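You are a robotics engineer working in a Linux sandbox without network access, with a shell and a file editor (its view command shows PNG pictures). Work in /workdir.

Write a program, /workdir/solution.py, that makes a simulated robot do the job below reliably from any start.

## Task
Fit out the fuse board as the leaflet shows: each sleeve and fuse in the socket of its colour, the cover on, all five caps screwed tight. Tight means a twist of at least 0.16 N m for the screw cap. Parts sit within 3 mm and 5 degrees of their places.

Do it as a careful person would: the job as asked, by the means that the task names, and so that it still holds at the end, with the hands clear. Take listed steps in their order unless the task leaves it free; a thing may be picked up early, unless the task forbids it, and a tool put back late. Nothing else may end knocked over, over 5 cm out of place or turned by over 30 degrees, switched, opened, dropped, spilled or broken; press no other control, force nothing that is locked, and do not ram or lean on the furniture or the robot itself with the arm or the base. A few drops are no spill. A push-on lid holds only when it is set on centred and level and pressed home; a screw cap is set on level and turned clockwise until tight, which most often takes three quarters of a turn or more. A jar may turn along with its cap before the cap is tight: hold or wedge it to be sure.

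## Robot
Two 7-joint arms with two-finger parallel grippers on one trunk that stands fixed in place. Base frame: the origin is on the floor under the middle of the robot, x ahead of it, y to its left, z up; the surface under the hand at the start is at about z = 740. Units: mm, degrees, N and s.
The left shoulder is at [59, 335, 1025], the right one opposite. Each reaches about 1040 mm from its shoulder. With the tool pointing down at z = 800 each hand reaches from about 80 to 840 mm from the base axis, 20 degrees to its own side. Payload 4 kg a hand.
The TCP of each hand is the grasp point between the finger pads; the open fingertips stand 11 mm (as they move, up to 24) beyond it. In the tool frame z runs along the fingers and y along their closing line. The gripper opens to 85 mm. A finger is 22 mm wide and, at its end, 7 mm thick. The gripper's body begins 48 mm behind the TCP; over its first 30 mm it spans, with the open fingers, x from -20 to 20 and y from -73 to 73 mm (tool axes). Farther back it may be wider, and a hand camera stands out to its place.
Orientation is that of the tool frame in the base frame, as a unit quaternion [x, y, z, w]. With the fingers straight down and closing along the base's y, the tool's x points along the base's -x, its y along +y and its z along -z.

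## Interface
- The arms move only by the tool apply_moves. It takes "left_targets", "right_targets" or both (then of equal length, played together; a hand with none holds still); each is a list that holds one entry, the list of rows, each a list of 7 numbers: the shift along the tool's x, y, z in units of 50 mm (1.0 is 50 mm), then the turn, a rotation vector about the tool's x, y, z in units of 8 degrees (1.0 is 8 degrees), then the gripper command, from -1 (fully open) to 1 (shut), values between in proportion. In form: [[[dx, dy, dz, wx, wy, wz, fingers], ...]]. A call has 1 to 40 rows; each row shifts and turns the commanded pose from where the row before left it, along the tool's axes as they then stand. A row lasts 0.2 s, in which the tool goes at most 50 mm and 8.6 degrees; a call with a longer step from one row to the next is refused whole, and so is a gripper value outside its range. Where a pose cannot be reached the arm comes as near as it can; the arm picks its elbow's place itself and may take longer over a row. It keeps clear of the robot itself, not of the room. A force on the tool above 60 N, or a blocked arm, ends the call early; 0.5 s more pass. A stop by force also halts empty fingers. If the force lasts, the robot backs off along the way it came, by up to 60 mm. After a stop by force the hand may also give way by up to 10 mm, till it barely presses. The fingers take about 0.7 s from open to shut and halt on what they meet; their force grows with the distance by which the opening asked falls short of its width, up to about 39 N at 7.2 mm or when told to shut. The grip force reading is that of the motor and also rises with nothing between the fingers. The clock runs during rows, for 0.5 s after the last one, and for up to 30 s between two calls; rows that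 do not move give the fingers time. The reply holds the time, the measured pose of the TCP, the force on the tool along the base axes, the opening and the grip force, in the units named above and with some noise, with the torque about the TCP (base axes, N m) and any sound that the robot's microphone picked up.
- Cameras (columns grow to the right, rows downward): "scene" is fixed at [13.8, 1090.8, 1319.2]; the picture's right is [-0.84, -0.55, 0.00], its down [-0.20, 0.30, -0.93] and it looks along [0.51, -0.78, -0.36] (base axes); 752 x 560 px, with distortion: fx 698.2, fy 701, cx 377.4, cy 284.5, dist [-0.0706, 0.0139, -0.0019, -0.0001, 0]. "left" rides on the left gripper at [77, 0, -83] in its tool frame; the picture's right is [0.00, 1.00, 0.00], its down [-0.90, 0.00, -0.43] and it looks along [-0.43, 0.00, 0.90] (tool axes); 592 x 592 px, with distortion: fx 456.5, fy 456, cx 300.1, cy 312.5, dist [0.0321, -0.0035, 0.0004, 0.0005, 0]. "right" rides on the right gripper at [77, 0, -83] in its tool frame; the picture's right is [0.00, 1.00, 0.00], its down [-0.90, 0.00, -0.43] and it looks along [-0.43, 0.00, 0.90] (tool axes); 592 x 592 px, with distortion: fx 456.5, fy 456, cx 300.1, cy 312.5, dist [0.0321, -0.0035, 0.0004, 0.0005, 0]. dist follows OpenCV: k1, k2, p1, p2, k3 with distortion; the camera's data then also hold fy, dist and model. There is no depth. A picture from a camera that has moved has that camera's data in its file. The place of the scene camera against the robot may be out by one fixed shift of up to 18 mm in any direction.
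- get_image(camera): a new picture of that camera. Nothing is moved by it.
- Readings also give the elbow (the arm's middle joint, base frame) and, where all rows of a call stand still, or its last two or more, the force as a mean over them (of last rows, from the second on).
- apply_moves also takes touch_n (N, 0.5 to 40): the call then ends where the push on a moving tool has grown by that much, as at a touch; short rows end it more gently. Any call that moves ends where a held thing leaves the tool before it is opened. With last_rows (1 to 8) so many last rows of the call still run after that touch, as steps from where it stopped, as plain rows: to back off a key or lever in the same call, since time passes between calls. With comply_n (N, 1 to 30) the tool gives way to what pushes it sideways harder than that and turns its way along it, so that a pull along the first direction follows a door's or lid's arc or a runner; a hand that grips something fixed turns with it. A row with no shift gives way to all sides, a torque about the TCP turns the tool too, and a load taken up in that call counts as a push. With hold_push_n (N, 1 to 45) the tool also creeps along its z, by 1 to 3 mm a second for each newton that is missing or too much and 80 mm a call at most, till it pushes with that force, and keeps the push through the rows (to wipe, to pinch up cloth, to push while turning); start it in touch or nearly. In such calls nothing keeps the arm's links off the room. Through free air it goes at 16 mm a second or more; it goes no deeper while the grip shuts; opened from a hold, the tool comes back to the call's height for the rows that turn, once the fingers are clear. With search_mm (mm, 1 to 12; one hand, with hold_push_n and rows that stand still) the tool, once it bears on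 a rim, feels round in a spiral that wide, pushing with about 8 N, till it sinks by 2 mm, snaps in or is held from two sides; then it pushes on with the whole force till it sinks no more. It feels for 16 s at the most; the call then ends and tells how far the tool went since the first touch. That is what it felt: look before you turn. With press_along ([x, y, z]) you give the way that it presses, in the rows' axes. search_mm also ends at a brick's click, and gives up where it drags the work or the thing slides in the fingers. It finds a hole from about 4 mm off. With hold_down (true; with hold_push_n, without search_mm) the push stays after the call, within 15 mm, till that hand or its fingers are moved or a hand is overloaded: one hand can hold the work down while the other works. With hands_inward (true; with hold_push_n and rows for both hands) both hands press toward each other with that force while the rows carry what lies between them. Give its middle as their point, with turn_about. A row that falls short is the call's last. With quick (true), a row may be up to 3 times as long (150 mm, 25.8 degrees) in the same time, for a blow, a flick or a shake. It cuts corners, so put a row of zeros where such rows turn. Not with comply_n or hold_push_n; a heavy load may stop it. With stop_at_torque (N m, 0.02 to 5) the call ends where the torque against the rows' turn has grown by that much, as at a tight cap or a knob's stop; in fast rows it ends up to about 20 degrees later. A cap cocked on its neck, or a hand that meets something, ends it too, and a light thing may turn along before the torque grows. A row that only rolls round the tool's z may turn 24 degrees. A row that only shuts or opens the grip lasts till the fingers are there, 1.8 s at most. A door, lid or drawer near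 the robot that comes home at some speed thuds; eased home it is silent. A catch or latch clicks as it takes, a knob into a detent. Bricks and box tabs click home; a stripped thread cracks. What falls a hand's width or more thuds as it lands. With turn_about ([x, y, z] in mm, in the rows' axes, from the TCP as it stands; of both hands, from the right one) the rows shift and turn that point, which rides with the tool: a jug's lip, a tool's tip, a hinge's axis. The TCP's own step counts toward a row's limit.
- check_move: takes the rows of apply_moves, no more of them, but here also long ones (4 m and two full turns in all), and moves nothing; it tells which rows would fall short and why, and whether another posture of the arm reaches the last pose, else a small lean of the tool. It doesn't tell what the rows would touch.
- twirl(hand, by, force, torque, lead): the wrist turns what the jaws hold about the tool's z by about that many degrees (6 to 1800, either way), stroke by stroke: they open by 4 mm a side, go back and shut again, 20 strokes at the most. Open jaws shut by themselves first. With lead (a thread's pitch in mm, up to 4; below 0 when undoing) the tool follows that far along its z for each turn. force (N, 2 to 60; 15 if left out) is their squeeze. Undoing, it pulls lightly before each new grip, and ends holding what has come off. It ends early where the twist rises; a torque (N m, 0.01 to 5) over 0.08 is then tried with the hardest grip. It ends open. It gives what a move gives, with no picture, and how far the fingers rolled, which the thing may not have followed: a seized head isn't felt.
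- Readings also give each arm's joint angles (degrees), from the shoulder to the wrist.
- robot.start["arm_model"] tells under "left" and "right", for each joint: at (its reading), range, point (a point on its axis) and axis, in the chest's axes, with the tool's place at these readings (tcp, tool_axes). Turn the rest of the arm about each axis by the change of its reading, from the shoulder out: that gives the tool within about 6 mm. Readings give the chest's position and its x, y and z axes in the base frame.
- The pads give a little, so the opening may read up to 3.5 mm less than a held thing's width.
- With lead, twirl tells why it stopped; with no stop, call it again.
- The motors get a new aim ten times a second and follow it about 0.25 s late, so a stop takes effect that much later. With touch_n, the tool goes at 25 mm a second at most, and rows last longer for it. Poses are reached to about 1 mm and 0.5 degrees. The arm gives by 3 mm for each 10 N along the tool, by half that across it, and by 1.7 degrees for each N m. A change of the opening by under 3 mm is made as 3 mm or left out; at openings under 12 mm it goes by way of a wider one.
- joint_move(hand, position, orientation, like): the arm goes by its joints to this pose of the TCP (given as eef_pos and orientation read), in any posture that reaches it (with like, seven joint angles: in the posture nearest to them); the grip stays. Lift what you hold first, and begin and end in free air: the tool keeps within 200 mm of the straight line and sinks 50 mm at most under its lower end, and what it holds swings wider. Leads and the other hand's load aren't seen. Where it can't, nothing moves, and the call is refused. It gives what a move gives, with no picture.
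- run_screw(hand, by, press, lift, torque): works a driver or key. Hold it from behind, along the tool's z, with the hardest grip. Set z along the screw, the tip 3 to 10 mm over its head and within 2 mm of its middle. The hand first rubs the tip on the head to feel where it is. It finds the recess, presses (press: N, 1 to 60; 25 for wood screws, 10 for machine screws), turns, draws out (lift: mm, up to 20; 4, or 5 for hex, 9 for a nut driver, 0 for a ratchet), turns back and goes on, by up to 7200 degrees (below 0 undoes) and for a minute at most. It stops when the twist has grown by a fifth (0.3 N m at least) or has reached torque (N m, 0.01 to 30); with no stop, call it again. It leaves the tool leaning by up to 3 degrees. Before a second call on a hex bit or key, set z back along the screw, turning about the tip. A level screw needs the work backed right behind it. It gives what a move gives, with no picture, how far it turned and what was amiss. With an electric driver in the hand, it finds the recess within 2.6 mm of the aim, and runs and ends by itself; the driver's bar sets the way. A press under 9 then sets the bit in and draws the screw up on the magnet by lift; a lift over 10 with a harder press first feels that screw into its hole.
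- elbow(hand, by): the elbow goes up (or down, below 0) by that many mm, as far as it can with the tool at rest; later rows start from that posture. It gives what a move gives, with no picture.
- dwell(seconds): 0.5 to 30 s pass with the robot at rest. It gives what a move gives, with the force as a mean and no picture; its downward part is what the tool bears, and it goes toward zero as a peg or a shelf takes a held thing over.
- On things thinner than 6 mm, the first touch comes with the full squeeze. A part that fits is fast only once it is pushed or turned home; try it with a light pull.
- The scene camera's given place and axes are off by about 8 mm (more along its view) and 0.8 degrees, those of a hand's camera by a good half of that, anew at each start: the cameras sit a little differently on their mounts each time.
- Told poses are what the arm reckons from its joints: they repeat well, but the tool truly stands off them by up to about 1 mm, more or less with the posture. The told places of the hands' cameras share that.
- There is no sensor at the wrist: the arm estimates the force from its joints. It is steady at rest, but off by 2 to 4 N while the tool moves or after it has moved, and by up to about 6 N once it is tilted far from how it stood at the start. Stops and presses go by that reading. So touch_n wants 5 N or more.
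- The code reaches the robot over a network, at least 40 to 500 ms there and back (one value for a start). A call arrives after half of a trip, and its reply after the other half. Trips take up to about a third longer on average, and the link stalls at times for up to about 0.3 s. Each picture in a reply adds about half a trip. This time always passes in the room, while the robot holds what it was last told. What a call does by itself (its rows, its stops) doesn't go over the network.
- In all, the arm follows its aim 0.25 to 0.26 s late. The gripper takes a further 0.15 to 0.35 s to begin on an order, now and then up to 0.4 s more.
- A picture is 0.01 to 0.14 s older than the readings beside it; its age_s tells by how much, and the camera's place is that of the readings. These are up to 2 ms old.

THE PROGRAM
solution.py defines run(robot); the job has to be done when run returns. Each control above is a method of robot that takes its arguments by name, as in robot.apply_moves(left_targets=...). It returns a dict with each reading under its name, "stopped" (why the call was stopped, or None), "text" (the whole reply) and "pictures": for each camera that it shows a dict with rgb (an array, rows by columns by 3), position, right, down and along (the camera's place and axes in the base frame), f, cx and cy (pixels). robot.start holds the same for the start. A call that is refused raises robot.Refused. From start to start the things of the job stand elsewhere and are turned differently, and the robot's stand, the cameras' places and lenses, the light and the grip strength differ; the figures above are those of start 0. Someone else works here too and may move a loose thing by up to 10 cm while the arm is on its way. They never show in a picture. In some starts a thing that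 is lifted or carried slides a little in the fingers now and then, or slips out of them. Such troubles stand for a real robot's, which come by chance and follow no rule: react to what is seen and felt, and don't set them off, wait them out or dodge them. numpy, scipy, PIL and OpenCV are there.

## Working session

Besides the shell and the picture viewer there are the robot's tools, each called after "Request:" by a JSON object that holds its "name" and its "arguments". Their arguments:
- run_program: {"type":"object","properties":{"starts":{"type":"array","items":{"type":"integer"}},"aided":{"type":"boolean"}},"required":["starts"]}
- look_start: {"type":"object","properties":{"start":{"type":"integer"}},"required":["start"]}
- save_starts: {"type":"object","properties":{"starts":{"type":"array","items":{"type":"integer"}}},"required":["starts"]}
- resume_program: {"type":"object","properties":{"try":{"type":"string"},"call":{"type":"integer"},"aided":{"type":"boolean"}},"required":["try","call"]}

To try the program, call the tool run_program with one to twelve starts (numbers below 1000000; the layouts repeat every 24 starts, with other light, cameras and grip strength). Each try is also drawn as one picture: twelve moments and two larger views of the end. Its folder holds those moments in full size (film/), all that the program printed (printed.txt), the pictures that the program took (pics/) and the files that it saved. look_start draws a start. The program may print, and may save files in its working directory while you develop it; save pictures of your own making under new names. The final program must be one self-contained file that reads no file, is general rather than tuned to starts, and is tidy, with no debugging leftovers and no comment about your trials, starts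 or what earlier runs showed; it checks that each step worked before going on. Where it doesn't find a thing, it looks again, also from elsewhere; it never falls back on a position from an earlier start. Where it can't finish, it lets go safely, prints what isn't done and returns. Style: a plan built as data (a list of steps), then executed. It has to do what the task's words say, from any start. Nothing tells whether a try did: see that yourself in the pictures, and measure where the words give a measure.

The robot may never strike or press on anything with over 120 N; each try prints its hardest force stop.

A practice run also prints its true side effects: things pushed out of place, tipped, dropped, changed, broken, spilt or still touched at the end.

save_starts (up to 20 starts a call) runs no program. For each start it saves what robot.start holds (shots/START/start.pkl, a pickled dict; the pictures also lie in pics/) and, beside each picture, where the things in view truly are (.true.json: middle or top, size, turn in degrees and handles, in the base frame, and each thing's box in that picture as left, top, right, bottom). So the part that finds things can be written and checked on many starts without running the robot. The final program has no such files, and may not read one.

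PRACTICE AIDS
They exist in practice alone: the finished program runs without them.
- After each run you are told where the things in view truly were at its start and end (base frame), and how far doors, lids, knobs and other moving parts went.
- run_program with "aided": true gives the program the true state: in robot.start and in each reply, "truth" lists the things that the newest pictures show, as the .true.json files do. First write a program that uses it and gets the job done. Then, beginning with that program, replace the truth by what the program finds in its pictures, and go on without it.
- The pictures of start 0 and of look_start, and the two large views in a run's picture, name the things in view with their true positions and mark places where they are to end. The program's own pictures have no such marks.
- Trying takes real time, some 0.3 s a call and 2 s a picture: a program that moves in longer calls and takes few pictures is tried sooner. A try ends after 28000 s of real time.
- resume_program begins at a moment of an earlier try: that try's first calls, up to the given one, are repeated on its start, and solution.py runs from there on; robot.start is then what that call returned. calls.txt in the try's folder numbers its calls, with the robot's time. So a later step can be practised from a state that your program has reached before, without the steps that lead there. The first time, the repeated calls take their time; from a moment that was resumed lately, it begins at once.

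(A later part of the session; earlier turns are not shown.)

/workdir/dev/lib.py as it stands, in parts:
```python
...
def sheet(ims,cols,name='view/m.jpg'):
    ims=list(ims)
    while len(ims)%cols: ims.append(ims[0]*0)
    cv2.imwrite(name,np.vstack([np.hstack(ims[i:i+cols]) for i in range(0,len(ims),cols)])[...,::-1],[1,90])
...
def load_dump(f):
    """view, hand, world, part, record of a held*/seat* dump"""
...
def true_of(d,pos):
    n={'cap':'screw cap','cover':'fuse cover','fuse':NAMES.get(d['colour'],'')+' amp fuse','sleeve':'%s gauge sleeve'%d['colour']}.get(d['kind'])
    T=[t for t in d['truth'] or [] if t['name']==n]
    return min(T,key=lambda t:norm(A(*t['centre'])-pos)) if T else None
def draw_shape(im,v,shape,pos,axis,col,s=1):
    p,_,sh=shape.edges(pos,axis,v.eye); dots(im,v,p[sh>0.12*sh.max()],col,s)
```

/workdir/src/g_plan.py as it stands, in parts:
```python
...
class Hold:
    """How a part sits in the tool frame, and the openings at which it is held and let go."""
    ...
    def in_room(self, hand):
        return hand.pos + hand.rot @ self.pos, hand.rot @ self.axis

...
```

```bash
cd /workdir; cat src/h_job.py; cat exp/log.py
```

```text
# ------------------------------------------------------------------------------- the job

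LEAD = 3.6          # of the caps' thread
TORQUE = 0.35       # N m; tight is 0.16, and the rest is a margin
SCREWED = 9.0       # how far a cap goes down from being set on till it is tight
TRIES = 8           # for each step
SURVEY = ((520, 480), (720, 480), (720, 160), (520, 160), (320, 160), (320, 480))
SEATS = {"sleeve": (26.5, 7.6), "cover": (22.2, 2.0), "fuse": (46.0, 3.0), "cap": (61.0, 4.0)}
# For each kind: the height of its middle when seated, and how far above that it may be let go.

PLAN = ([("seat", "sleeve", colour) for colour in COLOURS]
        + [("seat", "cover", None)]
        + [("seat", "fuse", colour) for colour in COLOURS]
        + [(action, "cap", colour) for colour in COLOURS for action in ("seat", "tighten")])


class Job:
    """Carries out the steps of the plan, one hand at a time."""

    def __init__(self, robot):
        self.hands = [Hand(robot, side) for side in ("left", "right")]
        self.world = None
        self.surveys = 0
        self.part = None        # the part that is being worked on
        self.held = None        # while it is between the fingers: the hand and the hold

    def terrain(self):
        return self.world.terrain(but=self.part if self.held else None) if self.world else Terrain([])

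    def nearest(self, place):
        return min(self.hands, key=lambda hand: norm(place.pos - hand.arm.shoulder))

    def go(self, hand, pose):
        """Bring an empty hand to a pose, with the other one out of its way."""
        terrain = self.terrain()
        for other in self.hands:
            if other is not hand:
                other.park(terrain)
        hand.travel(pose, terrain)

    # ---- looking

    def survey(self):
        """Pictures of the whole table from above, from other places each time."""
        shift, views = ((0, 0), (-30, 70), (25, -60))[self.surveys % 3], []
        self.surveys += 1
        for hand, (x, y) in itertools.product(self.hands, np.add(SURVEY, shift)):
            hand.opening = OPEN
            self.go(hand, Pose(np.array([x, y * np.sign(hand.arm.shoulder[1]), 1040.0]), 0.0, 25.0))
            views.append(hand.look())
        return views

    def board_views(self, board):
        """Close pictures of the board from three sides, by each hand."""
        middle, views = board.at([-20.0, 0.0, 0.0]), []
        for hand, (roll, height) in itertools.product(self.hands, ((90.0, 150.0), (0.0, 110.0), (-90.0, 150.0))):
            out = hand.arm.outward(middle)
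            beyond = max(norm((middle - hand.arm.shoulder)[:2]) - 670.0, 0.0)
            pos = middle - heading(out) * beyond + heading(out + roll) * abs(roll) / 3 + UP * height
            self.go(hand, Pose(pos, out + roll))
            views.append(hand.look())
        return views

    def begin(self):
        """Find the board, match the cameras to it and find the things around it."""
        for hand in self.hands:
            hand.reposture(hand.arm.home)
            hand.park(self.terrain())
        while self.world is None:
            try:
                views = self.survey()
                board = find_board(views)
                board = calibrate(self.hands, views + self.board_views(board), board)
                self.world = World(board, views)
                self.world.observe(views)
            except Trouble:
                if self.surveys >= 3:
                    raise
        if self.world.lost():
            self.world.observe(self.survey())

    def look_around(self, hand):
        """Bring the things under a hand up to date, and the whole table if one of them is gone."""
        lost = self.world.lost()
        self.world.observe([hand.look()])
        if any(thing not in lost for thing in self.world.lost()):
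            self.world.observe(self.survey())

    def look_at_held(self):
        """See how the part sits between the fingers. Gives whether it has slid."""
        hand, hold = self.held
        seen = hold.with_part_at(hand, *fit_held(self.part.shape, *hold.in_room(hand), hand.look(), hand.rot))
        slid = norm(seen.pos - hold.pos) > 1.8 or angle_between(seen.axis, hold.axis) > 4.5
        if slid:
            self.held = hand, seen
        return slid

    def inspect(self, hand, place):
        """Look at the part from aslant. Gives how far above its place it is; None if it is not there."""
        top = place.pos + UP * (self.part.shape.solids[0] @ self.part.shape.frame(place.axis))[:, 2].max()
        planner = Planner(self.world, self.hands, self.part)
        poses = [Pose(top + heading(yaw) * 90.0 + UP * 60.0, yaw) for yaw in YAWS]
        hand.opening = OPEN
        self.go(hand, min(poses, key=lambda pose: planner.cost(hand, pose, OPEN, OPEN) + abs(hand.arm.roll(pose)) / 300.0))
        return self.world.height_over(self.part, place, hand.look())

    # ---- moving a part

    def seat_of(self, kind, colour):
        board, (height, short) = self.world.board, SEATS[kind]
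        if kind == "cover":
            return Place(board.at(UP * height), heading(board.yaw + 90.0), short, fixed=True, either_way=True)
        return Place(board.socket(colour, height), UP, short, fixed=True)

    def choose(self, kind, colour, seat):
        """Decide which part to take and how. If none can be taken, it is one that stands in the way."""
        wanted = [thing for thing in self.world.things
                  if thing.kind == kind and thing.colour in (colour, None) and not thing.fitted]
        if all(part.pos is None for part in wanted):
            self.world.observe(self.survey())
        wanted = sorted((part for part in wanted if part.pos is not None),
                        key=lambda part: (part is not self.part, -part.pos[1]))
        for self.part in wanted:
            move = Planner(self.world, self.hands, self.part).next_move(seat)
            if move:
                return move
        loose = [thing for thing in self.world.things
                 if thing.kind in HANDLING and thing.pos is not None and not thing.fitted]
        for part in wanted:
            for self.part in sorted(loose, key=lambda thing: norm(thing.pos - part.pos))[1:4]:
                move = Planner(self.world, self.hands, self.part).move_aside()
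                if move and norm(self.part.pos - part.pos) < part.shape.reach + 120.0:
                    return move
        raise Trouble(f"the {kind} cannot be reached" if wanted else f"the {kind} is nowhere to be seen")

    def take(self, move):
        """Come down around the part and shut the fingers on it."""
        hand, hold = move.hand, move.hold
        hand.opening = hold.opening
        hand.move(move.pick.moved(UP * HOVER))
        if hand.feel(move.pick, force=9.0, step=5.0):
            raise Trouble(f"the fingers met something on their way to the {self.part.kind}")
        hand.settle(move.pick)
        hand.grip(hold.width - 9.0)
        if abs(hand.width - hold.width + 1.0) > 2.8:
            raise Trouble(f"the fingers did not get a proper hold of the {self.part.kind}")
        self.held = hand, hold.with_part_at(hand, self.part.pos, self.part.axis)

    def bring(self, places):
        """Hold the part over the first of these places that it can be put at, else over a free one.

        Gives that place and the pose of the hand there.
        """
        hand, planner = self.held[0], Planner(self.world, self.hands, self.part, clearance=-1.5)
        for looks in range(4):
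            hold = self.held[1]
            options = ((place, planner.carry(hand, hand.joints, hand.pose, hold, place))
                       for place in places + planner.stages())
            place, pose = next((option for option in options if option[1]), (None, None))
            if pose is None:
                raise Trouble(f"no place was found to put the {self.part.kind}")
            load = planner.load(hold)
            room = planner.terrain.headroom(pose.carries(load[0]), Terrain.LOOSE)[0]
            hand.travel(pose.moved(UP * (10.0 - room)), planner.terrain, load)
            if looks == 3 or not self.look_at_held():
                return place, pose

    def lower(self, pose, place):
        """Let the held part down till it bears. Gives whether it got as low as its place asks."""
        hand, near = self.held[0], pose.moved(UP * 16.0)
        if hand.feel(near, step=5.0):
            return False
        lag = hand.settle(near) * [1.0, 1.0, 0.0]
        touched = hand.feel(pose.moved(lag - UP * (place.short + 2.0)))
        if touched and hand.pos[2] > pose.pos[2] and place.fixed:
            hand.wriggle()
        return hand.pos[2] < pose.pos[2]

    def release(self):
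        (hand, hold), self.held = self.held, None
        hand.grip(hold.opening)
        hand.move(hand.pose.moved(UP * HOVER))

    def put(self, wished):
        """Put the held part at the place wished for, else on a free one. Gives where it went."""
        for places in (wished, wished, []):
            place, pose = self.bring(places)
            if self.lower(pose, place) or not place.fixed:
                self.part.pos, self.part.axis = place.pos, place.axis
                self.release()
                return place

    def let_go(self):
        """After a trouble: set down what is held, and lift the hands clear."""
        if self.held and self.held[0].width > self.held[1].width - 4.0:
            try:
                self.put([])
            except Trouble:
                if self.held:
                    hand, hold = self.held
                    hand.feel(hand.pose.moved(UP * (TABLE + 8.0 - hold.in_room(hand)[0][2])), step=4.0)
        if self.held:
            self.part.pos = None
            self.release()
        for hand in self.hands:
            if hand.pos[2] < TABLE + 130.0:
                hand.grip(max(hand.opening, hand.width + 7.0))
                hand.move(hand.pose.at_height(TABLE + 140.0))

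    # ---- the steps

    def see_seated(self, hand, seat):
        """Note whether the part sits in its seat, rests higher up in it or is not there."""
        height = self.inspect(hand, seat)
        self.part.fitted = height is not None and abs(height) < 3.5
        self.part.pos, self.part.axis = (None, None) if height is None else (seat.pos + UP * height, seat.axis)

    def seat(self, kind, colour):
        """Get a part into its seat and see that it sits there."""
        seat, sighted = self.seat_of(kind, colour), None
        if self.part and self.part.pos is None:
            self.world.observe([min(self.hands, key=lambda hand: hand.pos[2]).look()])
            if self.part.pos is None and self.part.kind == kind and self.part.colour in (colour, None):
                self.see_seated(self.nearest(seat), seat)
                if self.part.fitted:
                    return
            if self.part.pos is None:
                self.world.observe(self.survey())
        for _ in range(20):
            move = self.choose(kind, colour, seat)
            hand, hover = move.hand, move.pick.moved(UP * HOVER)
            if sighted is not self.part or not hand.is_at(hover, 14.0):
                hand.opening = move.hold.opening
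                self.go(hand, hover)
                self.look_around(hand)
                sighted = self.part
                continue
            sighted = None
            self.take(move)
            if self.put([move.place]) is seat:
                self.see_seated(hand, seat)
                if self.part.fitted:
                    return
                raise Trouble(f"the {kind} does not sit in its place")
        raise Trouble(f"the {kind} did not get into its place")

    def turn_cap(self, hand, by):
        """Take the cap from above and turn it. Gives whether the twist rose to TORQUE."""
        cap, opening = self.part, 2 * CAP.radius + 12.0
        pose = Pose(cap.pos + UP * CAP.length / 2, hand.arm.outward(cap.pos))
        hand.opening = opening
        self.go(hand, pose.moved(UP * HOVER))
        if hand.feel(pose, force=9.0, step=5.0):
            raise Trouble("the fingers met something on their way to the cap")
        hand.settle(pose)
        stopped = hand.twirl(by, TORQUE)
        hand.grip(opening)
        hand.move(hand.pose.moved(UP * HOVER))
        return "torque" in (stopped or "")

    def tighten(self, kind, colour):
        """Screw the cap that was just set on down till it is tight, and see that it is down."""
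        if not self.part.fitted:
            self.seat(kind, colour)
        cap, tight = self.part, Place(self.seat_of(kind, colour).pos - UP * SCREWED, UP)
        hand = self.nearest(tight)
        for _ in range(3):
            stiff = self.turn_cap(hand, 1080.0)
            height = self.inspect(hand, tight)
            if height is None:
                cap.fitted, cap.pos = False, None
                raise Trouble("the cap is no longer on its socket")
            cap.pos = tight.pos + UP * height
            if stiff and height < 3.5:
                return
            if stiff:
                self.turn_cap(hand, -360.0)
                raise Trouble("the cap jammed before it was down")
        raise Trouble("the cap did not come tight")

    def carry_out(self, action, kind, colour):
        """Do one step of the plan, trying again after each trouble."""
        for tries_left in reversed(range(TRIES)):
            try:
                return getattr(self, action)(kind, colour)
            except Trouble as trouble:
                if not tries_left:
                    raise
                print(f"Trying again: {trouble}.")
                self.let_go()

    def finish(self):
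        self.let_go()
        for hand in sorted(self.hands, key=lambda hand: hand.is_at(hand.arm.home, 10.0)):
            hand.park(self.terrain())


def run(robot):
    job, steps = Job(robot), list(PLAN)
    try:
        job.begin()
        while steps:
            job.carry_out(*steps[0])
            del steps[0]
    except (Trouble, robot.Refused) as trouble:
        print(f"Stopped: {trouble}.")
    try:
        job.finish()
    except (Trouble, robot.Refused) as trouble:
        print(f"The hands are not clear: {trouble}.")
    left = ", ".join(" ".join(filter(None, (action, colour, kind))) for action, kind, colour in steps)
    print(f"Not done: {left}." if steps else "The fuse board is fitted out.")
# development logging only: wraps the job's methods and writes log.txt
import time as _time, traceback as _tb, resource as _res
_L=open('log.txt','w',buffering=1); _R={}
NAMES={'green':'six','red':'ten','grey':'sixteen','blue':'twenty','yellow':'twenty-five'}
def log(*a): print('%4d %5.0f'%(_R.get('n',0),_R.get('t',0)),*a,file=_L)
class _Proxy:
    def __init__(s,r): s._r=r; s.start=r.start; s.Refused=r.Refused
    def __getattr__(s,n):
        f=getattr(s._r,n)
        def g(**k):
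            r=f(**k); _R['n']=_R.get('n',0)+1; _R['t']=r.get('time',_R.get('t',0))
            if n=='get_image' and 'truth' in r: _R['truth']=things(r)
            if r.get('stopped') and n!='twirl' and not ('touch_n' in k and 'as much as was asked' in r['stopped']): log('  STOP',n,r['stopped'][:170])
            for key in r:
                if 'sound' in key and r[key]: log('  SOUND',str(r[key])[:100])
            if 'search_mm' in k: log('  SEARCH',[l[:200] for l in r['text'].split('\n') if not l.startswith(('left_','right_','chest','time'))])
            if n=='twirl': log('  twirl',[l[:200] for l in r['text'].split('\n') if not l.startswith(('left_','right_','chest','time'))],r[k['hand']+'_eef_pos'])
            return r
        return g
def _truth(part,pos):
    n={'cap':'screw cap','cover':'fuse cover','fuse':NAMES.get(part.colour,'')+' amp fuse','sleeve':'%s gauge sleeve'%part.colour}.get(part.kind)
    T=[t for t in _R.get('truth',[]) if t['name']==n]
    if not T or pos is None: return ''
    t=min(T,key=lambda t:norm(A(*t['centre'])-pos)); return 'err %s tilt %s'%(pos-A(*t['centre']),t['tilt'])
def _wrap(cls,name,after,before=None):
    f=getattr(cls,name)
    def g(s,*a,**k):
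        b=before(s,*a) if before else None
        r=f(s,*a,**k); after(s,r,b,*a); return r
    setattr(cls,name,g)
def _nm(t): return '%s %s'%(t.colour or '',t.kind)
def _obs(s,r,b,views):
    for t,p in zip(s.things,b):
        if p is None and t.pos is not None and any(x is not None for x in b): log('  found',_nm(t),t.pos,t.axis)
        if p is not None and t.pos is None: log('  LOST',_nm(t),p)
        if p is not None and t.pos is not None and norm(p-t.pos)>4: log('  MOVED',_nm(t),p,t.pos)
    if len(views)>1: log('survey; lost:',[_nm(t) for t in s.lost()])
_wrap(World,'observe',_obs,lambda s,v:[t.pos for t in s.things])
_wrap(Job,'take',lambda s,r,b,m:log('take',_nm(s.part),m.hand.side[0],s.part.pos,'yaw %.0f tilt %.0f open %.0f w %.1f'%(m.pick.yaw,m.pick.tilt,m.hold.opening,m.hand.width),'hold',s.held[1].pos,'lag',m.pick.pos-m.hand.pos,b),lambda s,m:_truth(s.part,s.part.pos))
_wrap(Job,'look_at_held',lambda s,r,b:log('  held','SLID' if r else '','d',s.held[1].pos-b.pos,'ang %.1f'%angle_between(s.held[1].axis,b.axis),'same' if s.held[1] is b else '','was',_truth(s.part,b.in_room(s.held[0])[0])),lambda s:s.held[1])
_wrap(Job,'lower',lambda s,r,b,p,pl:log('  lower','ok' if r else 'FAILED','yaw %.0f tilt %.0f'%(p.yaw,p.tilt),'at',p.pos,'off',s.held[0].pos-p.pos,'touch' if s.held[0].reply['stopped'] else '','' if pl.fixed else 'STAGE %s'%pl.axis))
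_wrap(World,'height_over',lambda s,r,b,part,place,v:log('  height',None if r is None else round(r,1),_truth(part,place.pos)))
_wrap(Job,'let_go',lambda s,r,b:log('let_go'))
_look=Hand.look
def _look2(s):
    v=_look(s); _R['view']=v; return v
Hand.look=_look2
def _dump(tag,job_or_world,part,**k):
    v=_R['view']; h=v.hand; W=getattr(job_or_world,'world',job_or_world)
    d={a:getattr(v,a) for a in 'told_pos told_rot focal centre lens fingers size'.split()}
    d.update(png=cv2.imencode('.png',v.raw)[1],mount=h.mount,bias=h.bias,gains=h.gains,pos=h.pos,rot=h.rot,width=h.width,side=h.side,kind=part.kind,colour=part.colour,index=W.things.index(part),
             truth=_R.get('truth'),board=(W.board.x,W.board.y,W.board.yaw),things=[(t.pos,t.axis,t.fitted) for t in W.things],**k)
    pickle.dump(d,open('%s%04d.pkl'%(tag,_R['n']),'wb'))
_lah=Job.look_at_held
def _lah2(s):
    hand,hold=s.held; r=_lah(s)
    _dump('held',s,s.part,hold=(hold.pos,hold.axis,hold.width,hold.opening))
    if TRUST and r and _R.get('truth'):
        e=_truth(s.part,hold.in_room(hand)[0])
        if e and norm(np.array(e[e.index('[')+1:e.index(']')].split(),float))<2.5:
            log('  FALSE SLIDE ignored'); s.held=hand,hold; return False
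    return r
Job.look_at_held=_lah2
_wrap(World,'height_over',lambda s,r,b,part,place,v:_dump('seat',s,part,place=(place.pos,place.axis),result=r))
TRUST=False
RESUME=None
_play=Hand.play
def _play2(s,poses,**k):
    r=None
    try:
        r=_play(s,poses,**k); return r
    finally:
        if not r and not k and not s.is_at(poses[-1],4.): log('  OFF',s.side,len(poses),s.pos-poses[-1].pos,turn_vector(s.rot@poses[-1].rot.T),'q',s.joints)
Hand.play=_play2
_HK='opening mount bias gains camera_at aim home_joints'.split()
def _state(s,*a):
    W=s.world
    pickle.dump(dict(hands=[{k:getattr(h,k) for k in _HK} for h in s.hands],board=(W.board.x,W.board.y,W.board.yaw),top=W.top,things=[(t.pos,t.axis,t.fitted) for t in W.things],step=('seat',)+a[:2]),open('state%04d.pkl'%_R['n'],'wb'))
_wrap(Job,'choose',lambda *a:None,_state)
def _resume(s):
    class V:
        def plan_view(s,g,t): return np.ones(g.shape[:2])
    d=_R['state']; s.world=W=World(Board(*d['board']),[V()]); W.top=d['top']
    for t,(p,a,f) in zip(W.things,d['things']): t.pos,t.axis,t.fitted=p,a,f
    for h,x in zip(s.hands,d['hands']): h.__dict__.update(x); h.take(h.reply)
_run=run
def run(robot):
    import builtins; _p=builtins.print
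    globals()['print']=lambda *a,**k:(_p(*a,**k) if k else (_p(*a),log('>>>',*a)))
    t=_time.time()
    if RESUME:
        _R['state']=d=pickle.load(open(RESUME,'rb')); _R['n']=int(RESUME[-8:-4]); Job.begin=_resume; del PLAN[:PLAN.index(d['step'])]
    try: _run(_Proxy(robot))
    finally: log('cpu %.0f real %.0f mem %d'%(_time.process_time(),_time.time()-t,_res.getrusage(0).ru_maxrss//1024))
```

```bash
cd /workdir; head -60 runs/024_start10/log.txt | cut -c1-220; ls runs/024_start10 | head -30; ls runs/024_start10/pics | wc -l; cat dev/lib.py; cat dev/an.py; cat dev/h1.py dev/i1.py
```

```text
  43    91 survey; lost: []
  51   123 take green sleeve l [472.5 100.8 749.5] yaw 0 tilt 0 open 34 w 22.0 hold [-0.3 -0.  28. ] lag [-0.3  0.  -0.3] err [ 0.5 -0.2  0.5] tilt 0
  53   125   held  d [0. 0. 0.] ang 0.0 same was err [ 1.1  0.2 -0.1] tilt 0
  57   133   lower ok yaw 0 tilt 0 at [649.   40.2 802.1] off [ 0.3 -0.2 -1.9] touch 
  61   140   height 0.5 err [0.7 0.2 0.5] tilt 0
  68   152 take red sleeve l [664.  234.1 749.5] yaw 75 tilt 0 open 34 w 21.6 hold [-0.2 -0.  27.5] lag [-0.3 -0.   0.2] err [1.  0.1 0.5] tilt 0
  70   155   held  d [0. 0. 0.] ang 0.0 same was err [ 0.7 -0.   0.2] tilt 0
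  74   162   lower ok yaw 75 tilt 0 at [648.8 -19.7 801.6] off [ 0.4 -0.4 -1.5] touch 
  78   167   height -1.0 err [-0.2  0.2  0.5] tilt 0
  86   187 take grey sleeve r [436.8 -11.5 749.5] yaw 0 tilt 0 open 34 w 21.2 hold [-0.2  0.  27.5] lag [-0.1 -0.2  0.2] err [0.8 0.5 0.5] tilt 0
  88   190   held  d [0. 0. 0.] ang 0.0 same was err [1.5 0.2 0.3] tilt 1
  92   197   lower ok yaw 0 tilt 0 at [648.9 -79.8 801.6] off [-0.2  0.3 -0.5] touch 
  96   205   height -0.5 err [ 1.8 -0.8  0.5] tilt 0
 103   220 take blue sleeve r [410.6 117.1 749.5] yaw 0 tilt 0 open 34 w 21.2 hold [ 0.1 -0.  27.9] lag [ 0.2  0.2 -0.2] err [0.6 0.1 0.5] tilt 0
 105   224   held  d [0. 0. 0.] ang 0.0 same was err [ 0.7 -0.5  0.2] tilt 0
 109   231   lower ok yaw 0 tilt 0 at [ 648.7 -139.8  802. ] off [ 0.3  0.8 -1. ] touch 
 113   239   height 0.0 err [-0.1  0.2  0.5] tilt 0
 121   260 take yellow sleeve l [606.2 234.9 749.5] yaw 0 tilt 0 open 34 w 22.0 hold [-0.2 -0.  27.9] lag [-0.2  0.6 -0.2] err [ 1.2 -0.1  0.5] tilt 0
 123   263   held  d [0. 0. 0.] ang 0.0 same was err [ 1.1 -0.1 -0.4] tilt 1
 127   271   lower ok yaw 0 tilt 0 at [450.2   0.  779.4] off [ 0.1  0.3 -2.2]  STAGE [0. 0. 1.]
 137   293 take yellow sleeve r [450.    1.  749.5] yaw 0 tilt 0 open 34 w 22.0 hold [-0.2 -0.  27.3] lag [-0.   0.7  0.4] err [1.  0.  0.5] tilt 0
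 139   297   held  d [0. 0. 0.] ang 0.0 same was err [ 1.  -0.6  0.4] tilt 0
 143   304   lower ok yaw 0 tilt 0 at [ 649.  -199.8  801.4] off [-0.3  0.3 -0.3] touch 
 147   311   height 0.0 err [ 0.9 -0.8  0.5] tilt 0
 155   329 take  cover l [764.8 -60.5 752. ] yaw 276 tilt 37 open 67 w 54.4 hold [24.  -0.  34.1] lag [0.6 0.1 0.2] err [0.8 0.5 0. ] tilt 0
 157   332   held SLID d [3.4 0.  4.5] ang 1.6  was err [-1.7 65.3  0.1] tilt 0
 159   334   held  d [0. 0. 0.] ang 0.0 same was err [-0.8 59.7 -0.2] tilt 1
 164   359   SEARCH ["left joints allow a turn about the tool's z of: [130.0, -290.0]", 'the left tool went since the first touch: [-0.8, 1.4, -0.6]']
 164   359   lower FAILED yaw 269 tilt 36 at [649.9 -34.9 779.4] off [-1.2  1.5  0.8]  
 165   361   OFF left 6 [ 1.9  3.5 -5.8] [ 0.6 -0.1  0.2] q [  4.   61.7 -29.8  63.7 -10.6  48.   80.8]
 167   362   held  d [0. 0. 0.] ang 0.0 same was err [ 2.  59.6  2.5] tilt 3
 172   387   SEARCH ["left joints allow a turn about the tool's z of: [130.0, -290.0]", 'the left tool went since the first touch: [-1.5, -0.7, -1.3]']
 172   387   lower ok yaw 269 tilt 36 at [649.9 -34.9 779.4] off [-1.2 -0.  -0.4]  
 173   388   OFF left 3 [-3.6  0.6 -6. ] [ 0.3  0.2 -1. ] q [  3.3  66.7 -31.6  65.7  -8.5  42.5  82.4]
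 176   396   height 2.5 err [ 1.8 58.2 -2.8] tilt 2
 183   411 take green fuse l [902. 403. 765.] yaw 0 tilt 37 open 34 w 20.9 hold [-6.8  0.  23. ] lag [-0.1  0.  -0.1] err [0. 0. 0.] tilt 0
 185   415   held  d [0. 0. 0.] ang 0.0 same was err [1.  0.1 0.6] tilt 0
 189   422   lower ok yaw 0 tilt 37 at [640.3  40.2 811.4] off [ 0.4  0.3 -2.9]  
 193   431   height 1.5 err [-0.3 -0.8  0. ] tilt 0
 200   449 take red fuse l [624. 143. 765.] yaw 0 tilt 12 open 34 w 20.9 hold [-2.2  0.  25.1] lag [ 0.1  0.  -0.1] err [ 1. -0.  0.] tilt 0
 202   452   held  d [0. 0. 0.] ang 0.0 same was err [ 0.9 -0.1 -0.2] tilt 0
 206   459   lower ok yaw 0 tilt 12 at [645.7 -19.8 814. ] off [-0.4 -0.4 -3.1]  
 210   468   height -1.5 err [1.8 0.2 0. ] tilt 0
 217   484 take grey fuse l [848. 223. 765.] yaw 345 tilt 37 open 34 w 20.9 hold [-7.   0.  23.6] lag [-0.1 -0.6 -0.8] err [ 1. -0.  0.] tilt 0
 219   488   held  d [0. 0. 0.] ang 0.0 same was err [ 0.2 -0.7  0.3] tilt 0
 223   496   lower ok yaw 345 tilt 37 at [640.5 -77.5 812.1] off [ 0.6  0.5 -3. ] touch 
 227   504   height 0.0 err [-0.2 -0.8  0. ] tilt 0
 234   522 take blue fuse l [662.3 276.7 765. ] yaw 0 tilt 25 open 34 w 20.9 hold [-4.7 -0.  24.3] lag [ 0.   0.1 -0.1] err [ 0.3 -0.3  0. ] tilt 0
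 236   526   held  d [0. 0. 0.] ang 0.0 same was err [ 0.3 -0.4  0.1] tilt 0
 240   533   lower ok yaw 315 tilt 25 at [ 644.6 -135.5  813. ] off [ 0.3  0.4 -3.1]  
 244   542   height 0.0 err [-0.1 -0.8  0. ] tilt 0
 253   566 take yellow fuse r [523.  135.8 765. ] yaw 45 tilt 12 open 34 w 20.3 hold [-2.9 -0.  25.2] lag [-0.4 -0.1 -0.3] err [1.  0.8 0. ] tilt 0
 255   570   held  d [0. 0. 0.] ang 0.0 same was err [ 1.1  0.1 -0.1] tilt 1
 259   577   lower ok yaw 45 tilt 13 at [ 647.  -201.6  814.2] off [-0.2 -0.4 -3.1]  
 263   585   height 0.5 err [0.9 0.2 0. ] tilt 0
 270   598 take  cap r [538.  -48.7 757. ] yaw 28 tilt -12 open 47 w 34.4 hold [-0.2 -0.  16.9] lag [-0.1  0.1  0.3] err [ 1.  -0.7  0. ] tilt 90
 272   603   held  d [0. 0. 0.] ang 0.0 same was err [2.  0.4 0.9] tilt 0
 276   610   lower ok yaw 0 tilt 78 at [632.2  40.2 808.6] off [ 0.5 -0.1 -3.1]  
 280   618   height 0.0 err [0.7 0.2 0. ] tilt 0
 288   700   twirl ['fingers rolled: 890.0', 'strokes: 6'] [648.8, 40.9, 817.0]
calls.txt
film
film.png
held0053.pkl
held0070.pkl
held0088.pkl
held0105.pkl
held0123.pkl
held0139.pkl
held0157.pkl
held0159.pkl
held0167.pkl
held0185.pkl
held0202.pkl
held0219.pkl
held0236.pkl
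held0255.pkl
held0272.pkl
held0311.pkl
held0347.pkl
held0384.pkl
held0430.pkl
held0457.pkl
log.txt
pics
printed.txt
seat0061.pkl
seat0078.pkl
seat0096.pkl
seat0113.pkl
194
import glob,pickle,time,sys,types,os
for f in sorted(glob.glob('/workdir/src/*.py')): exec(compile(open(f).read(),f,'exec'))
np.set_printoptions(precision=2,suppress=True,linewidth=200)
def A(*v): return np.array(v,float)
class FakeRobot:
    def __init__(s,start): s.start=start
def mkview(r,hands):
    h=hands[r['side']=='right']; h.pos,h.rot,h.width=r['pos']+h.bias,r['rot'],r['width']; v=View(r['pic'],h); v.truth=r.get('truth'); return v
def dataset(d):
    st=pickle.load(open(d+'/start.pkl','rb')); hands=[Hand(FakeRobot(st),s) for s in ('left','right')]
    recs=pickle.load(open(d+'/survey.pkl','rb'))
    return hands,[mkview(r,hands) for r in recs]
def dots(im,v,P,col=(255,0,255),s=1):
    for u in v.project(np.reshape(P,(-1,3))): 
        if np.abs(u).max()<5000: cv2.circle(im,(int((u[0]+.5)*s*16-8),int((u[1]+.5)*s*16-8)),16,col,-1,cv2.LINE_AA,4)
def sheet(ims,cols,name='view/m.jpg'):
    ims=list(ims)
    while len(ims)%cols: ims.append(ims[0]*0)
    cv2.imwrite(name,np.vstack([np.hstack(ims[i:i+cols]) for i in range(0,len(ims),cols)])[...,::-1],[1,90])
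def world_of(s):
    """calibrated hands, views, board, truth for layout s (cached calibration)"""
    hands,views=dataset(f'data/{s}'); c=f'data/cal{s}.pkl'
    if os.path.exists(c):
        b,e=pickle.load(open(c,'rb')); b=Board(*b)
        for h,x in zip(hands,e): h.mount,h.bias,h.gains=x; h.take(h.reply)
        for v in views: v.develop()
    else:
        b=calibrate(hands,views,find_board(views[:12])); pickle.dump(((b.x,b.y,b.yaw),[(h.mount,h.bias,h.gains) for h in hands]),open(c,'wb'))
    tr={}
    for v in views:
        for t in v.truth or []: tr[(t['name'],tuple(t['centre']))]=t
    return hands,views,b,list(tr.values())
def found_world(s):
    """World of layout s from a cached detection (no views kept)"""
    c=f'data/world{s}.pkl'; st=pickle.load(open(f'data/{s}/start.pkl','rb'))
    if not os.path.exists(c):
        hands,views,b,tr=world_of(s); W=World(b,views[:12]); W.observe(views[:12])
        pickle.dump(((b.x,b.y,b.yaw),W.top,[(t.pos,t.axis) for t in W.things]),open(c,'wb'))
    b,top,P=pickle.load(open(c,'rb'))
    class V:
        def plan_view(s,g,t): return np.ones(g.shape[:2])
    W=World(Board(*b),[V()]); W.top=top
    for t,(p,a) in zip(W.things,P): t.pos,t.axis=p,a
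    hands=[Hand(FakeRobot(st),x) for x in ('left','right')]
    for h in hands:
        q=np.array(ELBOW_UP,float); q[0]=0
        for k in range(200):
            pos,rot,J=h.arm.forward(q); g=np.append((h.arm.home.pos-pos)/1000,np.radians(turn_vector(h.arm.home.rot@rot.T))); q=q+0.2*np.degrees(np.linalg.pinv(J)@g)+0.05*(np.eye(7)-np.linalg.pinv(J)@J)@(np.array(ELBOW_UP)-q)*[0,0,1,0,1,0,0]
        h.joints=h.home_joints=q; h.pos,h.rot=h.aim=h.arm.home.pos,h.arm.home.rot
    return W,hands
NAMES={'green':'six','red':'ten','grey':'sixteen','blue':'twenty','yellow':'twenty-five'}
def load_dump(f):
    """view, hand, world, part, record of a held*/seat* dump"""
    d=pickle.load(open(f,'rb')); h=types.SimpleNamespace(**{k:d[k] for k in 'mount bias gains pos rot width side'.split()})
    v=View.__new__(View); v.hand=h; v.raw=cv2.imdecode(d['png'],1)
    for a in 'told_pos told_rot focal centre lens fingers size'.split(): setattr(v,a,d[a])
    v.told_pos=v.told_pos+d.get('gap',0); v.develop()
    class V:
        def plan_view(s,g,t): return np.ones(g.shape[:2])
    W=World(Board(*d['board']),[V()])
    for t,(p,a,ft) in zip(W.things,d['things']): t.pos,t.axis,t.fitted=p,a,ft
    return v,h,W,W.things[d['index']],d
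def true_of(d,pos):
    n={'cap':'screw cap','cover':'fuse cover','fuse':NAMES.get(d['colour'],'')+' amp fuse','sleeve':'%s gauge sleeve'%d['colour']}.get(d['kind'])
    T=[t for t in d['truth'] or [] if t['name']==n]
    return min(T,key=lambda t:norm(A(*t['centre'])-pos)) if T else None
def draw_shape(im,v,shape,pos,axis,col,s=1):
    p,_,sh=shape.edges(pos,axis,v.eye); dots(im,v,p[sh>0.12*sh.max()],col,s)
import sys,glob,re,numpy as np,collections
H=collections.defaultdict(list); O=collections.defaultdict(list)
for f in sorted(glob.glob('runs/%s_start*/log.txt'%sys.argv[1])):
    L=open(f).read().split('\n'); kind=None; last=''; shown=None; n=0; st=0; tight=False; rolls=[]; sv=0
    out=[]
    for l in L:
        m=re.search(r'take (\w*) (\w+)',l)
        if m: kind=m[2]; last=l; n+=1; tight=False
        bad=any(k in l for k in ('STOP','SLID','FAILED','>>>','LOST','MOVED','SOUND','SEARCH','found','Traceback')) and 'fitted out' not in l
        if 'OFF' in l:
            v=np.array(re.search(r'\[(.*?)\]',l)[1].split(),float); bad=np.linalg.norm(v)>8
        if 'STAGE' in l: st+=1
        if 'survey' in l: sv+=1; bad='[]' not in l
        if 'twirl' in l: tight=True; rolls.append(re.search(r'rolled: (-?\d+)',l)[1]+('' if 'torque' in l else '!') if 'rolled' in l else l)
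        m=re.search(r'height (\S+)',l)
        if m:
            if m[1]=='None' or abs(float(m[1]))>2.5: bad=True
            else: H[kind+'T'*tight].append(float(m[1]))
        m=re.search(r'lower ok.*off \[(.*?)\]',l)
        if m and 'STAGE' not in l: O[kind].append(np.array(m[1].split(),float))
        m=re.search(r'(take|held).*err \[(.*?)\]',l)
        if m and np.linalg.norm(np.array(m[2].split(),float))>2.2: bad=True
        if bad:
            if shown is not last and last!=l and last: out.append('   ('+last[:110]+')')
            shown=last; out.append(l[:int(sys.argv[2]) if len(sys.argv)>2 else 150])
    print('==',f[5:-8],'takes',n,'stages',st,'surveys',sv,'rolls',' '.join(rolls),'|',L[-2][:50],'DONE' if 'fitted out' in L[-3] else 'NOT DONE')
    print(*out[:int(sys.argv[3]) if len(sys.argv)>3 else 16],sep='\n',end='\n' if out else '')
np.set_printoptions(precision=1,suppress=True)
print('heights',{k:'%.1f..%.1f'%(min(v),max(v)) for k,v in H.items()})
print('lower off',{k:'%s..%s'%(np.min(v,0),np.max(v,0)) for k,v in O.items()})
exec(open('/workdir/dev/lib.py').read())
ims=[]
for f in sys.argv[1:]:
    v,h,W,part,d=load_dump(f); hold=Hold(*d['hold']); pos,axis=hold.in_room(h)
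    im=cv2.resize(v.raw,None,fx=2,fy=2,interpolation=cv2.INTER_CUBIC); draw_shape(im,v,part.shape,pos,axis,(255,0,255),2)
    c=(v.project(pos)*2).astype(int); y=min(c[1]-190,im.shape[0]-380); im=im[y:y+380,c[0]-160:c[0]+160].copy()
    cv2.putText(im,f[-20:-4],(3,14),0,.5,(255,0,0),1); ims.append(im); print(f,true_of(d,pos))
sheet(ims,4)
exec(open('/workdir/dev/lib.py').read())
ims=[]
for f in sys.argv[1:]:
    v,h,W,part,d=load_dump(f); pos,axis=d['place']; t=true_of(d,pos); W.hide([v],W.solids(x for x in W.things if x.fitted and x is not part),-1.); v.raw=np.where((v.hidden>770)[...,None],v.raw//2,v.raw)
    im=cv2.resize(v.raw,None,fx=2,fy=2,interpolation=cv2.INTER_CUBIC); draw_shape(im,v,part.shape,pos,axis,(255,0,255),2)
    c=(v.project(pos)*2).astype(int); y=min(c[1]-150,im.shape[0]-300); im=im[y:y+300,c[0]-160:c[0]+160].copy()
    cv2.putText(im,f[-20:-4],(3,14),0,.5,(255,0,0),1); ims.append(im); print(f,d['result'],t and (A(*t['centre'])-pos,t['tilt']))
sheet(ims,4)
```

```bash
cd /workdir; export OMP_NUM_THREADS=1 OPENBLAS_NUM_THREADS=1; ls runs/024_start10/ | grep seat; grep -n "cover" runs/02[34]*/log.txt | cut -c1-200; cat > dev/t1.py <<'E'
exec(open('/workdir/dev/lib.py').read())
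ims=[]
for f in sys.argv[1:]:
    v,h,W,part,d=load_dump(f)
    pos,axis=Hold(*d['hold']).in_room(h) if 'hold' in d else d['place']
    im=v.raw.copy(); draw_shape(im,v,part.shape,pos,axis,(255,0,255),1)
    cv2.putText(im,f[-24:-4],(3,14),0,.5,(255,0,0),1); ims.append(im); print(f,true_of(d,pos))
sheet(ims,3)
E
python dev/t1.py runs/024_start10/held0157.pkl runs/024_start10/held0159.pkl runs/024_start10/seat0176.pkl
```

```text
seat0061.pkl
seat0078.pkl
seat0096.pkl
seat0113.pkl
seat0147.pkl
seat0176.pkl
seat0193.pkl
seat0210.pkl
seat0227.pkl
seat0244.pkl
seat0263.pkl
seat0280.pkl
seat0292.pkl
seat0301.pkl
seat0320.pkl
seat0329.pkl
seat0338.pkl
seat0355.pkl
seat0366.pkl
seat0375.pkl
seat0438.pkl
seat0448.pkl
seat0465.pkl
seat0476.pkl
seat0485.pkl
runs/023_start1/log.txt:22: 136   309 take  cover l [690.1  50.7 752. ] yaw 270 tilt 12 open 67 w 53.8 hold [29.9 -0.  22.6] lag [ 0.3 -0.5 -0. ] err [0.1 0.7 0. ] tilt 0
runs/023_start2/log.txt:28: 177   394 take  cover r [ 388.1 -153.7  752. ] yaw 97 tilt 0 open 67 w 53.9 hold [ 0.4  0.  15.7] lag [0.1 0.5 0.5] err [1.1 0.3 0. ] tilt 0
runs/023_start3/log.txt:35: 195   446 take  cover r [706.5 -91.2 752. ] yaw 89 tilt 12 open 67 w 54.1 hold [ 0.3 -0.  16.2] lag [-0.2  0.3  0.1] err [-0.5  0.8  0. ] tilt 0
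runs/023_start5/log.txt:25: 153   369 take  cover r [ 700.8 -100.   752. ] yaw 94 tilt 12 open 67 w 54.0 hold [-0.6 -0.  15.7] lag [-0.1 -0.7  0.4] err [ 0.8 -0.   0. ] tilt 0
runs/023_start6/log.txt:28: 166   376 take  cover l [710.2  22.1 752. ] yaw 269 tilt 12 open 67 w 54.1 hold [28.7 -0.  22.4] lag [-0.   0.6  0.1] err [0.2 0.1 0. ] tilt 0
runs/023_start7/log.txt:29: 171   362 take  cover r [776.2  93.4 752. ] yaw 83 tilt 37 open 67 w 54.1 hold [23.5  0.  34.6] lag [ 0.2 -0.2 -0.4] err [0.2 0.4 0. ] tilt 0
runs/024_start10/log.txt:25: 155   329 take  cover l [764.8 -60.5 752. ] yaw 276 tilt 37 open 67 w 54.4 hold [24.  -0.  34.1] lag [0.6 0.1 0.2] err [0.8 0.5 0. ] tilt 0
runs/024_start11/log.txt:28: 170   346 take  cover r [708.  -51.6 752. ] yaw 87 tilt 12 open 67 w 54.0 hold [-0.4 -0.  16.5] lag [-0.4 -0.3 -0.3] err [-0.  -0.6  0. ] tilt 0
runs/024_start12/log.txt:28: 173   390 take  cover r [698.3 -67.2 752. ] yaw 93 tilt 12 open 67 w 54.1 hold [ 0.3  0.  15.9] lag [0.6 0.4 0.4] err [-0.7 -0.2  0. ] tilt 0
runs/024_start13/log.txt:32: 188   390 take  cover r [760.3 -30.6 752. ] yaw 91 tilt 37 open 67 w 54.1 hold [-0.1 -0.  16.3] lag [-0.1 -0.  -0.1] err [ 0.3 -0.6  0. ] tilt 0
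runs/024_start6/log.txt:28: 166   371 take  cover l [710.3  22.4 752. ] yaw 269 tilt 12 open 67 w 54.1 hold [29.9  0.  22.8] lag [-0.8 -0.5 -0.3] err [0.3 0.4 0. ] tilt 0
runs/024_start8/log.txt:30: 191   413 take  cover l [763.9  85.6 752. ] yaw 286 tilt 25 open 67 w 54.0 hold [27.6  0.  33.3] lag [-0.4 -0.6 -0.2] err [-0.1  0.6  0. ] tilt 0
runs/024_start9/log.txt:25: 151   299 take  cover l [701.  118.7 752. ] yaw 269 tilt 12 open 67 w 54.0 hold [-0.   0.  16.1] lag [-0.3  0.   0.2] err [-1.   0.7  0. ] tilt 0
runs/024_start10/held0157.pkl {'name': 'fuse cover', 'centre': [650.0, -144.0, 817.0], 'size': [302.0, 54.0, 24.0], 'yaw': -88.0, 'tilt': 0, 'foot_top_z': [804.0, 829.0]}
runs/024_start10/held0159.pkl {'name': 'fuse cover', 'centre': [650.0, -138.0, 818.0], 'size': [302.0, 54.0, 24.0], 'yaw': -90.0, 'tilt': 1, 'foot_top_z': [803.0, 833.0]}
runs/024_start10/seat0176.pkl {'name': 'fuse cover', 'centre': [647.0, -138.0, 765.0], 'size': [302.0, 54.0, 24.0], 'yaw': -90.0, 'tilt': 2, 'foot_top_z': [749.0, 781.0]}
```

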